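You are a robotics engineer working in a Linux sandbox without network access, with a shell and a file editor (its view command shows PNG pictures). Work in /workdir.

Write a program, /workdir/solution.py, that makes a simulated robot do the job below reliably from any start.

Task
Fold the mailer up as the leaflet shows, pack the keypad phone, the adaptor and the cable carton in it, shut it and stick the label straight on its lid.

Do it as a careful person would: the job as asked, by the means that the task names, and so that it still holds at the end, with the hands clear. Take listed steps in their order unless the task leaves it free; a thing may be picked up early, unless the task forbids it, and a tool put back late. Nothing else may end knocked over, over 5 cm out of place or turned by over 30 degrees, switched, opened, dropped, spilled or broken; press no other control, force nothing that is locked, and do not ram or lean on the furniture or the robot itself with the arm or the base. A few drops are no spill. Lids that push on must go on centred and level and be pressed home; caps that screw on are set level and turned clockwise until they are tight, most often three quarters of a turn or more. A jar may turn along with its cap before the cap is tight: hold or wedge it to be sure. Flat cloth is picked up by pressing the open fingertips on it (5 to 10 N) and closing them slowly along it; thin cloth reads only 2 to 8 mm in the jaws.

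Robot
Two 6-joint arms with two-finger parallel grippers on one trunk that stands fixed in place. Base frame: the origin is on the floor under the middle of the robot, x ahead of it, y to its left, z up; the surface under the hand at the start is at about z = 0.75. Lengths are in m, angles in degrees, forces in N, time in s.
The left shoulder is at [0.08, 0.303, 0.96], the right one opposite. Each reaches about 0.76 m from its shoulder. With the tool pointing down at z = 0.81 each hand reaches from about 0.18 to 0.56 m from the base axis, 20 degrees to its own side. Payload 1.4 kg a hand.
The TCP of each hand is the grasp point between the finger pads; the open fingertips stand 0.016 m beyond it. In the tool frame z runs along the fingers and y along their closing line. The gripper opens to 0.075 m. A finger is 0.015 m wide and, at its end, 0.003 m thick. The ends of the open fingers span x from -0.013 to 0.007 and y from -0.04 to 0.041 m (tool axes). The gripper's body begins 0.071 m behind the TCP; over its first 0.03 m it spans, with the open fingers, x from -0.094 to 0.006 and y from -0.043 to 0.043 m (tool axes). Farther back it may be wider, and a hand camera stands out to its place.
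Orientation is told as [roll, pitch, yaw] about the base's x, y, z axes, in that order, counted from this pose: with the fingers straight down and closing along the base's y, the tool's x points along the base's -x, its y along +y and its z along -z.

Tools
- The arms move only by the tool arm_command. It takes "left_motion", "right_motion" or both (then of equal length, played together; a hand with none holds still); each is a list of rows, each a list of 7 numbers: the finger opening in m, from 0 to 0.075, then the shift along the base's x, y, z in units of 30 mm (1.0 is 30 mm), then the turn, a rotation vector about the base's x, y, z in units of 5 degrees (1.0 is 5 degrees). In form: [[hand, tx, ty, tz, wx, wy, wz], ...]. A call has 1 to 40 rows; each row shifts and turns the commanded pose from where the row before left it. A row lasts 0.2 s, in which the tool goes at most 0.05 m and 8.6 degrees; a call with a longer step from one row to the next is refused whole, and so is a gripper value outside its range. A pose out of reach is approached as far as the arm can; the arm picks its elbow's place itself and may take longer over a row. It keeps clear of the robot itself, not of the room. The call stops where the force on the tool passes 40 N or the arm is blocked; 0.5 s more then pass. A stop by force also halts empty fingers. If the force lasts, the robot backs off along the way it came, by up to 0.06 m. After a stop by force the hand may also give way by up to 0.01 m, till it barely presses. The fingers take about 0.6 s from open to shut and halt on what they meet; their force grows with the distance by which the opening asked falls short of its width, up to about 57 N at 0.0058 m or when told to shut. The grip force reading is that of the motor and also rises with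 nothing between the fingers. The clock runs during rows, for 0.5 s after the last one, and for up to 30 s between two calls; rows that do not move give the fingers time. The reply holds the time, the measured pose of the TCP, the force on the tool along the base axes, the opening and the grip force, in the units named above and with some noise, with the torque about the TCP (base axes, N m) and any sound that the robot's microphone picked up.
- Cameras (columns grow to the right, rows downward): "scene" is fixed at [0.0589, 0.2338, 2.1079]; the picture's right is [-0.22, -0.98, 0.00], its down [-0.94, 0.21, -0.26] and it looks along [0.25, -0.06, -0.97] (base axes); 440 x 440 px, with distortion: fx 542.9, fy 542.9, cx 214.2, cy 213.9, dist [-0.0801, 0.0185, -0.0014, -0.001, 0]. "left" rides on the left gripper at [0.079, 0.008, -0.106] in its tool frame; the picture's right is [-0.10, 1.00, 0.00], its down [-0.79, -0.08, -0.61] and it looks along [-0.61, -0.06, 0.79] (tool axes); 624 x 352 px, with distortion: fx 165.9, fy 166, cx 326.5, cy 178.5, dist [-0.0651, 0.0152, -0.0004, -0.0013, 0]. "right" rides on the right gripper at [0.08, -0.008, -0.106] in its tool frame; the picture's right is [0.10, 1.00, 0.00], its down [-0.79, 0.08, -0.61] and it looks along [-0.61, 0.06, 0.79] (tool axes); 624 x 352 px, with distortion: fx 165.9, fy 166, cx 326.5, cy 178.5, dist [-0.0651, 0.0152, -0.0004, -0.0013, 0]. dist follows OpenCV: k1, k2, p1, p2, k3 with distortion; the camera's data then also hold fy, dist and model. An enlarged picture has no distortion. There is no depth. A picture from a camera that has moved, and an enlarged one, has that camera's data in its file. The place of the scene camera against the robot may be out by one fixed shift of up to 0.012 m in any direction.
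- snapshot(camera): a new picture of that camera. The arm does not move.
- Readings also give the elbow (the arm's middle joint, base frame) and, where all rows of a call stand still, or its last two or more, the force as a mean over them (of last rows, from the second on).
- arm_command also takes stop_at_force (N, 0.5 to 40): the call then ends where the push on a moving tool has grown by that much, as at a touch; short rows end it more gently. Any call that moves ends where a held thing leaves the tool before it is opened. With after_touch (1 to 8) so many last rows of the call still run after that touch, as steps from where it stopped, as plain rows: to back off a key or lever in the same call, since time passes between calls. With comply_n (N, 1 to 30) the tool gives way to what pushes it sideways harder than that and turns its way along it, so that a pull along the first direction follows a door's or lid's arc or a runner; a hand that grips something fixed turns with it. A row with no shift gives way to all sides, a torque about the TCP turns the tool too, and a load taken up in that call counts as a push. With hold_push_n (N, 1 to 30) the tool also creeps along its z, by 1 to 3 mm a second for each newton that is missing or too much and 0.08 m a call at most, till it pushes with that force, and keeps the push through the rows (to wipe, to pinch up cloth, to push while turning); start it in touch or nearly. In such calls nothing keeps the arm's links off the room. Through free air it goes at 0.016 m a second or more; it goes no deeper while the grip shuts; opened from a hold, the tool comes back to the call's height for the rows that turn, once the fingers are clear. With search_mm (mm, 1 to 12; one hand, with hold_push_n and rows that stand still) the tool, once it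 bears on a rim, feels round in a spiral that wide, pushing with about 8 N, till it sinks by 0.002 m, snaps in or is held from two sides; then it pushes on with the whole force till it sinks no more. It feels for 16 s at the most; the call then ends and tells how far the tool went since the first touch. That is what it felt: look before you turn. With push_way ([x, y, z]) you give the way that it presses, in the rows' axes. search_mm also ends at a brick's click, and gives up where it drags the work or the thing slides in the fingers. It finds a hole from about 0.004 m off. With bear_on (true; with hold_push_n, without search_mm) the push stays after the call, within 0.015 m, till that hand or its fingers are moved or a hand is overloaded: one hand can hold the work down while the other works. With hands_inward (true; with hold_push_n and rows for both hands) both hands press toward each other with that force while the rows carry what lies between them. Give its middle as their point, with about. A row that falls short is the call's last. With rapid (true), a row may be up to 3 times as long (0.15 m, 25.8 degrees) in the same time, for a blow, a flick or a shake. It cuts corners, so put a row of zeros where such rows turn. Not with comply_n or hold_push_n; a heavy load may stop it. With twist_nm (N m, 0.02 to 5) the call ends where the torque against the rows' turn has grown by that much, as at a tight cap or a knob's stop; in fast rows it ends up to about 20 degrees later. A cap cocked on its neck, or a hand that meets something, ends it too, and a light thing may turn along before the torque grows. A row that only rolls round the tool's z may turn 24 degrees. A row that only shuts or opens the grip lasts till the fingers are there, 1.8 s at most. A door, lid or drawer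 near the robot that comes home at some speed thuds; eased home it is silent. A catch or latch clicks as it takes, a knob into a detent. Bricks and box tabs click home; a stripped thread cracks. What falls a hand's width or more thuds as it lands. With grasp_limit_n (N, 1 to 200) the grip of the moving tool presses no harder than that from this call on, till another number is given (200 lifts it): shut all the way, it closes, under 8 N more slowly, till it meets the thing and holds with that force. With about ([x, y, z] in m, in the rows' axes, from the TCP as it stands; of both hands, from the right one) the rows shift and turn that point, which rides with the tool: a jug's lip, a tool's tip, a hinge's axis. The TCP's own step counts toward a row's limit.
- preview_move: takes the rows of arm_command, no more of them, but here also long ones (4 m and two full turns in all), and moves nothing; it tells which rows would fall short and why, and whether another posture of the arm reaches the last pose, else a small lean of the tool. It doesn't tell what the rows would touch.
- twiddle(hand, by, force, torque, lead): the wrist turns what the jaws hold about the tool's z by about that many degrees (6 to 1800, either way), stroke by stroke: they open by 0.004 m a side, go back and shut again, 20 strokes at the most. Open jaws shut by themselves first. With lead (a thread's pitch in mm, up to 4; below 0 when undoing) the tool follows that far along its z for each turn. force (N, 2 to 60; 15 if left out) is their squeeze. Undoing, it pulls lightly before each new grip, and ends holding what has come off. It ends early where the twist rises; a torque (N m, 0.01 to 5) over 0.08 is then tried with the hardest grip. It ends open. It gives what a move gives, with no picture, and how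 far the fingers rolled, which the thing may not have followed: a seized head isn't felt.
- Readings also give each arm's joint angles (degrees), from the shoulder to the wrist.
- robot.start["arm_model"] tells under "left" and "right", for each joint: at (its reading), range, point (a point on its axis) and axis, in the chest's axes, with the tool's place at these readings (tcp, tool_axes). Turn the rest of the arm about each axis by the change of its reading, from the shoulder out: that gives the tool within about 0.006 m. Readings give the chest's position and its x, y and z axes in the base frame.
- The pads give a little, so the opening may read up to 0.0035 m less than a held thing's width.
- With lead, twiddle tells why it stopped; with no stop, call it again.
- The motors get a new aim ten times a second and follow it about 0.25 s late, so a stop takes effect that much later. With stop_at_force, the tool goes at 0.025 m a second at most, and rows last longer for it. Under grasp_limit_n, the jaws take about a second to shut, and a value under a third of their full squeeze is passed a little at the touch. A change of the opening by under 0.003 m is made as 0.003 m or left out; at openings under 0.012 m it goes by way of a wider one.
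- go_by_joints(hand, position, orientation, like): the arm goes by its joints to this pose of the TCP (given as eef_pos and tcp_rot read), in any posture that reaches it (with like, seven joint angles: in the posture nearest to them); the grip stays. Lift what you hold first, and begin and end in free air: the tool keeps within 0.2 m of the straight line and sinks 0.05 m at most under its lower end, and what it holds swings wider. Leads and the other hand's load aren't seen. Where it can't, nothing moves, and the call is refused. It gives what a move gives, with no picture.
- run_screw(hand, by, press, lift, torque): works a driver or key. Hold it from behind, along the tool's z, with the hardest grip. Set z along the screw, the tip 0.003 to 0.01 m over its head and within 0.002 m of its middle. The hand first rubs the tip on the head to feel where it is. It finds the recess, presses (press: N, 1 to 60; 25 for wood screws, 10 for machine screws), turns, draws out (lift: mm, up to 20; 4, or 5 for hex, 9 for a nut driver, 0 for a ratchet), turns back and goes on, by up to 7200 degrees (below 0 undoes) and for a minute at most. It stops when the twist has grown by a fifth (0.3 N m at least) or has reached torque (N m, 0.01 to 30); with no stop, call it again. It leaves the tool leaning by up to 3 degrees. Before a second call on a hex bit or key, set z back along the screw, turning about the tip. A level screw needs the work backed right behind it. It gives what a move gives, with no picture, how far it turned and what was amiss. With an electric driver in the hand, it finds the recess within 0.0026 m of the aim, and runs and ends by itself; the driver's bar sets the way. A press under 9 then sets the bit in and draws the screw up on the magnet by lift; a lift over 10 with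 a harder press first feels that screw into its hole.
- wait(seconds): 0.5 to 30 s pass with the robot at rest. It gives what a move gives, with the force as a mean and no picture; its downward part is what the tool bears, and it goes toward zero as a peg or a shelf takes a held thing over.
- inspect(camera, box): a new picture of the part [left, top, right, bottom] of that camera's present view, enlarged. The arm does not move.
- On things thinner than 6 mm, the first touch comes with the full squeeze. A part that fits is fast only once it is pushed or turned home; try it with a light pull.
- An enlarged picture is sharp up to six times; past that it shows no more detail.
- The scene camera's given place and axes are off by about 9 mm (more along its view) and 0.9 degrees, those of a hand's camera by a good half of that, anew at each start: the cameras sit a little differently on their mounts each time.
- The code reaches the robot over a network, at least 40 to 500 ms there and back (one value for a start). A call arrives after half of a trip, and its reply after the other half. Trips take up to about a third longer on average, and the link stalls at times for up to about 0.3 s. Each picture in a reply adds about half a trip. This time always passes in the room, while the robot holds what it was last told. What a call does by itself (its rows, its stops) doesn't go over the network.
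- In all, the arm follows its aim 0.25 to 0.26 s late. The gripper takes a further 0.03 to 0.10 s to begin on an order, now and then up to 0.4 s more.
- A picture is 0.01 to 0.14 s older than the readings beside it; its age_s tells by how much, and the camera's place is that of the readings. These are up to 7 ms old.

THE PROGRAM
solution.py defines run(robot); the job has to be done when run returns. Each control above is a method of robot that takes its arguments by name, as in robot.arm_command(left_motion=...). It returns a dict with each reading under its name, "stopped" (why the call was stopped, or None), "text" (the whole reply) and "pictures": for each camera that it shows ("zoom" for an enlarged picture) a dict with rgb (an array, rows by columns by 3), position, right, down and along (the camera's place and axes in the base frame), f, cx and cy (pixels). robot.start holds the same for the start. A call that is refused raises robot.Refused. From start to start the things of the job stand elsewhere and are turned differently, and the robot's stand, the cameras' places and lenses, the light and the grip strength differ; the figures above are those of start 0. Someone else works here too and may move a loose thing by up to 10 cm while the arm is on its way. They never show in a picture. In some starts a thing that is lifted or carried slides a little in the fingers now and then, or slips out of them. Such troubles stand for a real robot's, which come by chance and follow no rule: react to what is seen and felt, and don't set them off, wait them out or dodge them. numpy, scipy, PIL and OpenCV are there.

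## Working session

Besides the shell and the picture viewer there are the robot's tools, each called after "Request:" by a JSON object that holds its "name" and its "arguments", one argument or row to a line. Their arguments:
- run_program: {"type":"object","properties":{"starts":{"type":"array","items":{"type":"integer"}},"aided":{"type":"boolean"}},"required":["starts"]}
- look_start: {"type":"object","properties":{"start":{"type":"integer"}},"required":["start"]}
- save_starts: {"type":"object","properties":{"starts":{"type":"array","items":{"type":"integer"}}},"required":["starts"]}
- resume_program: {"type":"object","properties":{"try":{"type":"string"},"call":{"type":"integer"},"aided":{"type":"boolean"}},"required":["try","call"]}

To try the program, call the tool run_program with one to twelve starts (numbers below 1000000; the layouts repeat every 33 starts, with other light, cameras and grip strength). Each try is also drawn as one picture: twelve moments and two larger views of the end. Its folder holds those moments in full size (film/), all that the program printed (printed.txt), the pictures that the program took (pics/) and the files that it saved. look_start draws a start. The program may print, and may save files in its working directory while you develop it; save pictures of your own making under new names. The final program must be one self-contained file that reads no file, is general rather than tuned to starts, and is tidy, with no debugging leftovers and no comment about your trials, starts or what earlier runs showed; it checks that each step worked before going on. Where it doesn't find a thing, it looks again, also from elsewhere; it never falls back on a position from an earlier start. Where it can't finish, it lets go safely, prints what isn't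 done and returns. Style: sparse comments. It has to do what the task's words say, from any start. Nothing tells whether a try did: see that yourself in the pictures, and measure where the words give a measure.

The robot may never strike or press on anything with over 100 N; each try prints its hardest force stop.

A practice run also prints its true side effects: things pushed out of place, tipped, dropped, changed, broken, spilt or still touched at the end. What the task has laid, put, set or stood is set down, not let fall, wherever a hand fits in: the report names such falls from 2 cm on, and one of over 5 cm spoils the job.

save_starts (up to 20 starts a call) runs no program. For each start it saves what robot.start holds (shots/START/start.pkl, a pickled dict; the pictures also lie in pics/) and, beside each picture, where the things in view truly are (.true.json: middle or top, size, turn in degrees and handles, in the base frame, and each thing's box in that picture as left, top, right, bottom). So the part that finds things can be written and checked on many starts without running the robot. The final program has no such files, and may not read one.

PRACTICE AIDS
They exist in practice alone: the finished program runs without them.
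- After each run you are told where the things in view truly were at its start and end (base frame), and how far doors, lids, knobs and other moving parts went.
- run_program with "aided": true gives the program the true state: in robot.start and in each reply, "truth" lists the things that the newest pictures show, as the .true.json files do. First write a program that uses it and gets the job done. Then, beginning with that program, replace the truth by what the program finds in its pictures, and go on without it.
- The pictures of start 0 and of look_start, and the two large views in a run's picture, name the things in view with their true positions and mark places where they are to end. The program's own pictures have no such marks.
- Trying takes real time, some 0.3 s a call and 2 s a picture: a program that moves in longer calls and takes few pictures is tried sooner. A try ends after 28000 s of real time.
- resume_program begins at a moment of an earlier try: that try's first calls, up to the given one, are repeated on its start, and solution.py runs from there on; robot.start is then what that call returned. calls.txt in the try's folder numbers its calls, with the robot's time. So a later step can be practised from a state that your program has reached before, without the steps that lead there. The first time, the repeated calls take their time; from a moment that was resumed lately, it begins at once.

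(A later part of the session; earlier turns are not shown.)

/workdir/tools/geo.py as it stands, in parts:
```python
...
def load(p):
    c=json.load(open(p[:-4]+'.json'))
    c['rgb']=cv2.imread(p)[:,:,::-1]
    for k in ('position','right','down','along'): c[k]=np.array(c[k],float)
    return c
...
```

View /workdir/view/over.png

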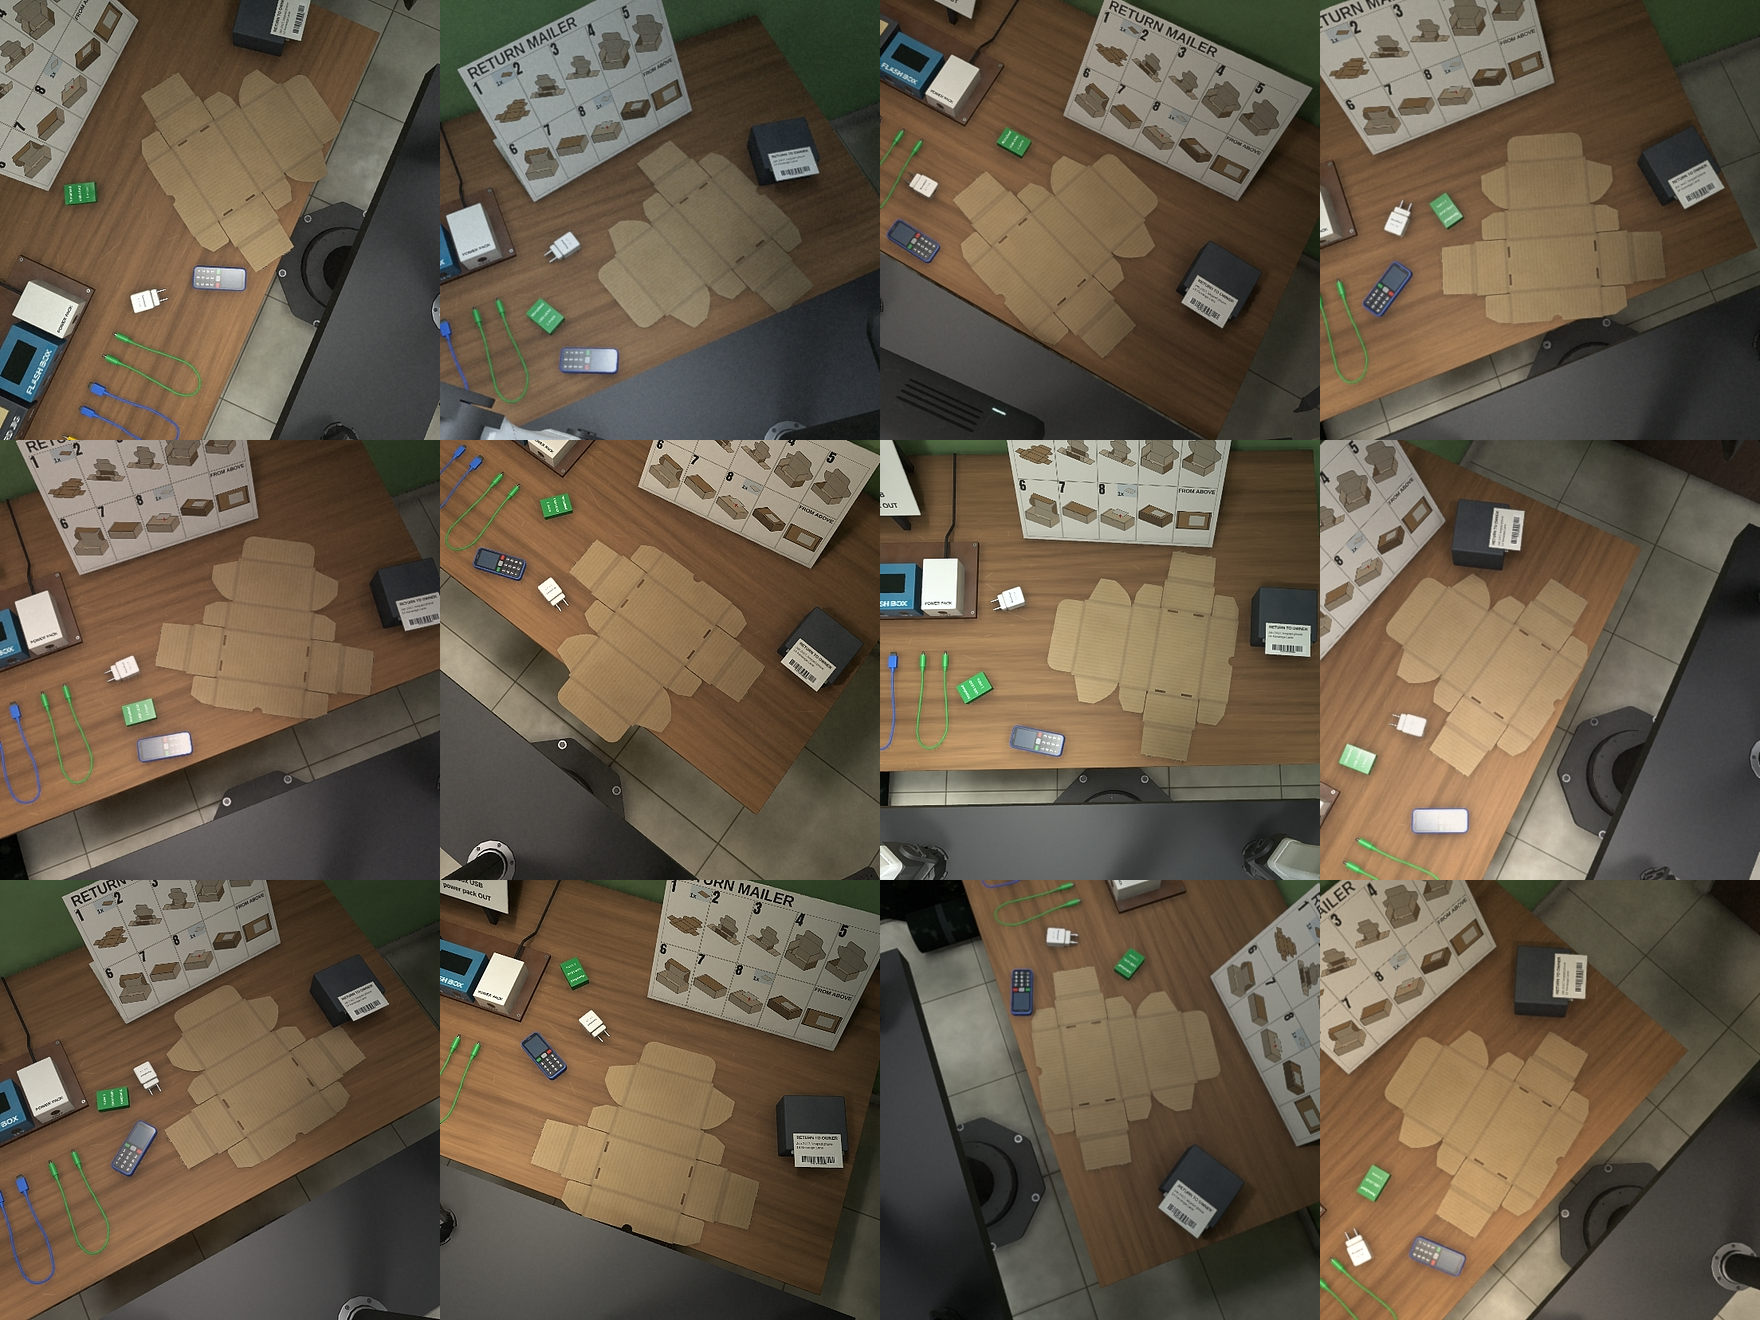

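```bash
cd /workdir && cat > tools/drysum.py <<'E'
import sys,re
Y=(-90,-60,-30,0,30,60,90,120)
for f in sys.argv[1:]:
    for l in open(f):
        if l.startswith('====='): print('\n'+l.split()[1],end='')
        elif l.startswith('yaw'): print('\n  yaw%4s:'%l.split()[1],end='')
        else:
            t=l.split(); ok=[y for y,c in zip(Y,t[1:]) if c.startswith('ok') and int(c[2:])>=5]
            print(' %s%s'%(t[0][4:],'[%d,%d]'%(min(ok)//10,max(ok)//10) if ok else '-'),end='')
E
python3 tools/drysum.py /tmp/dry1.txt /tmp/dry2.txt
```

```text
pry
  yaw -20: 34[-6,12] 36[-3,12] 38[0,12] 40[3,12] 42[6,12] 44[12,12] 46-
  yaw -10: 34[-9,12] 36[-6,12] 38[-3,12] 40[0,12] 42[3,12] 44[9,12] 46-
  yaw   0: 34[-9,12] 36[-9,12] 38[-6,12] 40[-3,12] 42[0,12] 44[6,12] 46[9,12]
  yaw  10: 34[-9,12] 36[-9,12] 38[-9,12] 40[-6,12] 42[-3,12] 44[0,12] 46[6,12]
  yaw  20: 34[-9,12] 36[-9,12] 38[-9,12] 40[-9,12] 42[-6,12] 44[-3,12] 46[0,12]
  yaw  30: 34[-9,12] 36[-9,12] 38[-9,12] 40[-9,12] 42[-9,12] 44[-6,12] 46[-3,12]
crack
  yaw -20: 34- 36- 38- 40- 42- 44- 46-
  yaw -10: 34- 36- 38- 40- 42- 44- 46-
  yaw   0: 34- 36- 38[-6,6] 40[-9,6] 42[-9,6] 44- 46-
  yaw  10: 34- 36- 38[-3,12] 40[-6,12] 42[-9,9] 44[-9,6] 46[-9,3]
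  yaw  20: 34- 36[0,12] 38[-3,12] 40[-6,9] 42[-9,6] 44[-9,0] 46-
  yaw  30: 34- 36[0,9] 38[-6,6] 40- 42- 44- 46-
lears
  yaw -20: 34- 36- 38- 40- 42- 44- 46-
  yaw -10: 34- 36- 38- 40[-9,-6] 42- 44- 46-
  yaw   0: 34- 36- 38[-3,6] 40[-6,6] 42[-9,6] 44[-9,3] 46[-9,0]
  yaw  10: 34- 36- 38- 40[-6,12] 42[-9,12] 44[-9,12] 46[-9,12]
  yaw  20: 34- 36- 38- 40- 42[-3,12] 44[-6,12] 46[-6,12]
  yaw  30: 34- 36- 38- 40- 42- 44[6,12] 46[3,12]
rears
  yaw -20: 34- 36- 38- 40- 42[-9,3] 44[-9,6] 46[-9,6]
  yaw -10: 34- 36- 38- 40[-9,12] 42[-9,12] 44[-9,12] 46[-9,12]
  yaw   0: 34- 36[-9,12] 38[-9,12] 40[-9,12] 42[-9,12] 44[-9,12] 46[-9,12]
  yaw  10: 34- 36[-9,12] 38[-9,12] 40[-9,12] 42[-9,12] 44[-9,12] 46[-9,12]
  yaw  20: 34- 36- 38[-9,12] 40[-9,12] 42[-9,12] 44[-9,12] 46[-9,12]
  yaw  30: 34- 36- 38[-3,12] 40[-3,12] 42[-3,12] 44[-3,6] 46-
lroll
  yaw -20: 34- 36- 38[-9,9] 40[-9,9] 42[-9,6] 44[-9,6] 46[-9,3]
  yaw -10: 34- 36[-9,12] 38[-9,12] 40[-9,12] 42[-9,12] 44[-9,12] 46[-9,12]
  yaw   0: 34- 36[-9,12] 38[-9,12] 40[-9,12] 42[-9,12] 44[-9,12] 46[-9,12]
  yaw  10: 34- 36- 38[-9,12] 40[-9,12] 42[-9,12] 44[-9,12] 46[-9,12]
  yaw  20: 34- 36- 38- 40- 42[-9,12] 44[-9,12] 46[-9,12]
  yaw  30: 34- 36- 38- 40- 42- 44- 46[-9,12]
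rroll
  yaw -20: 34- 36- 38- 40- 42[-9,12] 44[-9,12] 46[-9,12]
  yaw -10: 34- 36- 38- 40[-9,12] 42[-9,12] 44[-9,12] 46[-9,12]
  yaw   0: 34- 36- 38[-9,12] 40[-9,12] 42[-9,12] 44[-9,12] 46[-9,12]
  yaw  10: 34- 36- 38[-9,12] 40[-9,12] 42[-9,12] 44[-9,12] 46[-9,12]
  yaw  20: 34- 36- 38- 40[-9,12] 42[-6,12] 44[-6,12] 46[-3,12]
  yaw  30: 34- 36- 38- 40[3,12] 42[9,12] 44- 46-
```

View /workdir/view/label.png

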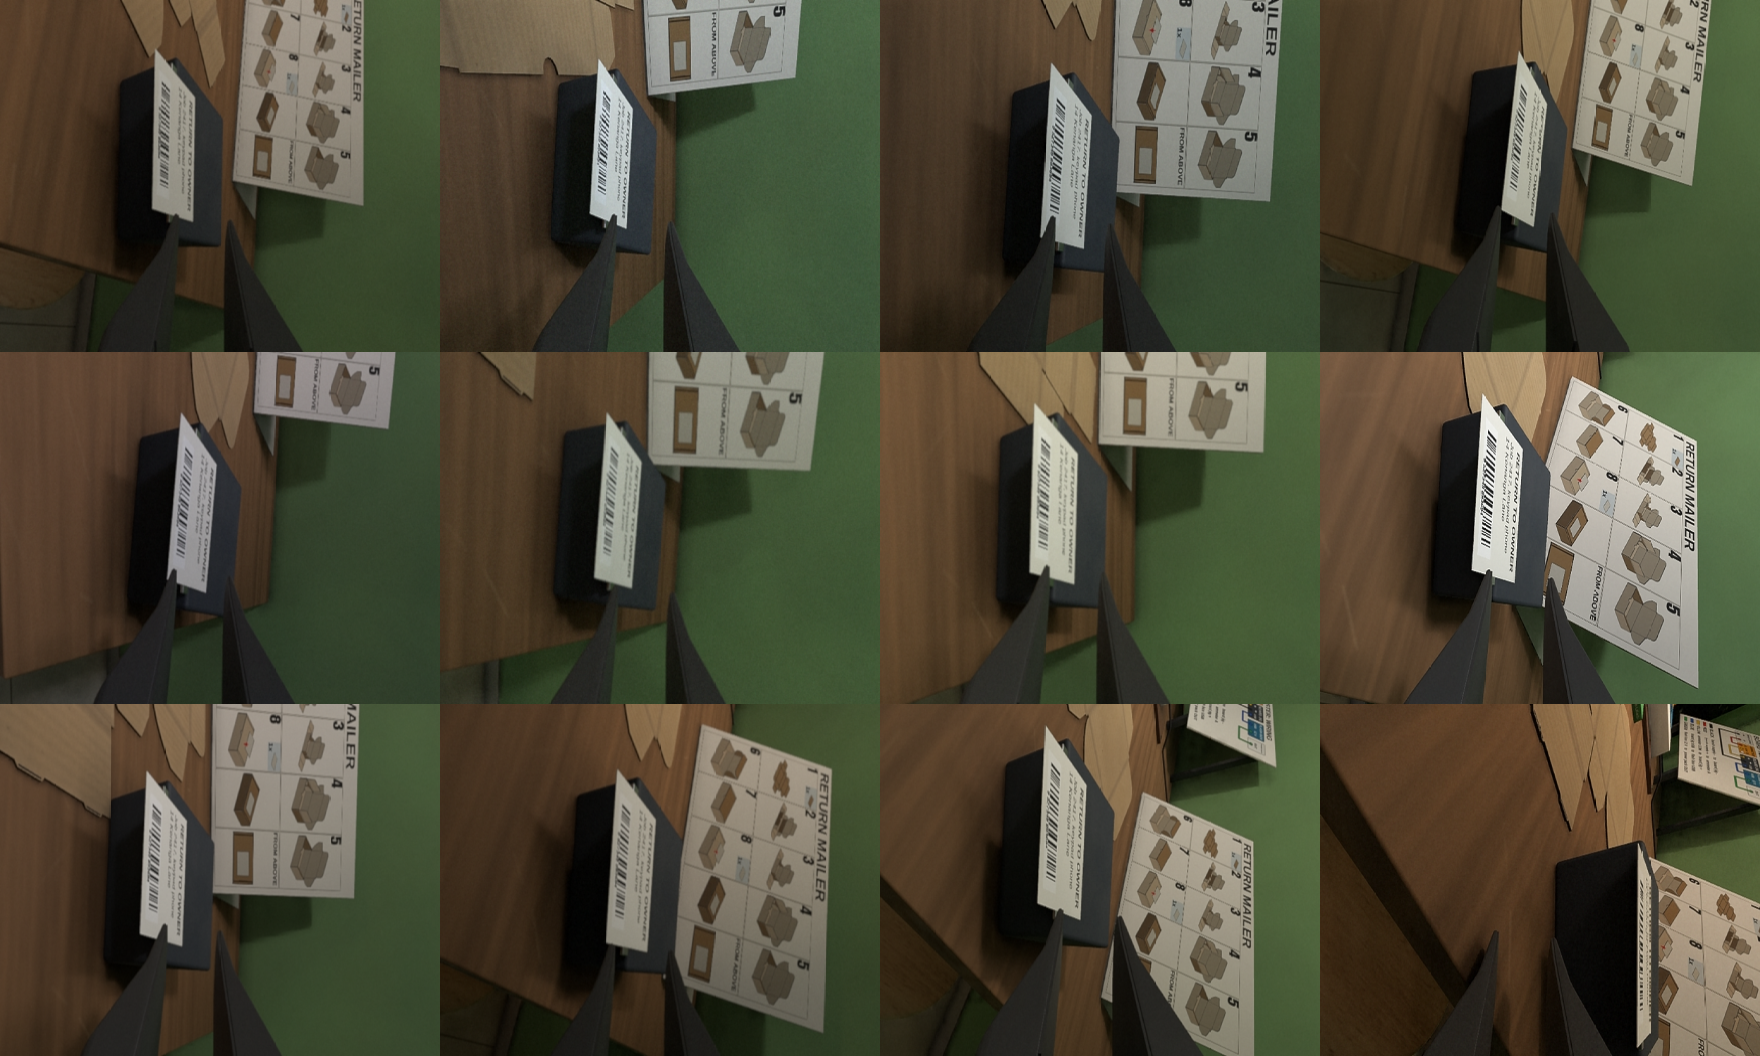

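```bash
cd /workdir && cat runs/079_start*/printed.txt | cut -c1-260; python3 - <<'E'
import pickle
d=pickle.load(open('/workdir/runs/079_start131/data.pkl','rb')); r=d['label']['reply']; print(r['right_eef_pos'],r['right_tcp_rot'],r['right_joint angles'],r['text'][:900])
E
```

```text
[0.5037, -0.2909, 0.7873] [63.7, 25.3, -17.8] [-18.3, 86.3, 0.0, 34.8, 85.2, 26.6, -1.2] clock: 11.8
left_eef_pos: [0.2316, 0.5527, 0.9834]
left_tcp_rot: [0.0, -0.5, 29.8]
left_contact_force: [-1.2, -2.4, -0.4]
left_torque: [-0.05, 0.04, -0.03]
left_width: 0.0751
left_grasp_force: 0.1
left_joint angles: [-52.7, 15.7, 0.0, 85.8, 78.0, 89.8, -22.9]
left_elbow: [0.116, 0.3731, 1.2139]
right_eef_pos: [0.5037, -0.2909, 0.7873]
right_tcp_rot: [63.7, 25.3, -17.8]
right_contact_force: [3.8, -2.2, -2.8]
right_torque: [0.07, -0.01, -0.01]
right_width: 0.0299
right_grasp_force: 0.1
right_joint angles: [-18.3, 86.3, 0.0, 34.8, 85.2, 26.6, -1.2]
right_elbow: [0.329, -0.3889, 0.9773]
right joints allow a turn about the tool's z of: [120.0, -120.0]
chest position: [-0.0001, 0.0, 0.96]
chest axes: [[1.0, 0.0, 0.0], [0.0, 1.0, 0.0], [0.0, 0.0, 1.0]]
```

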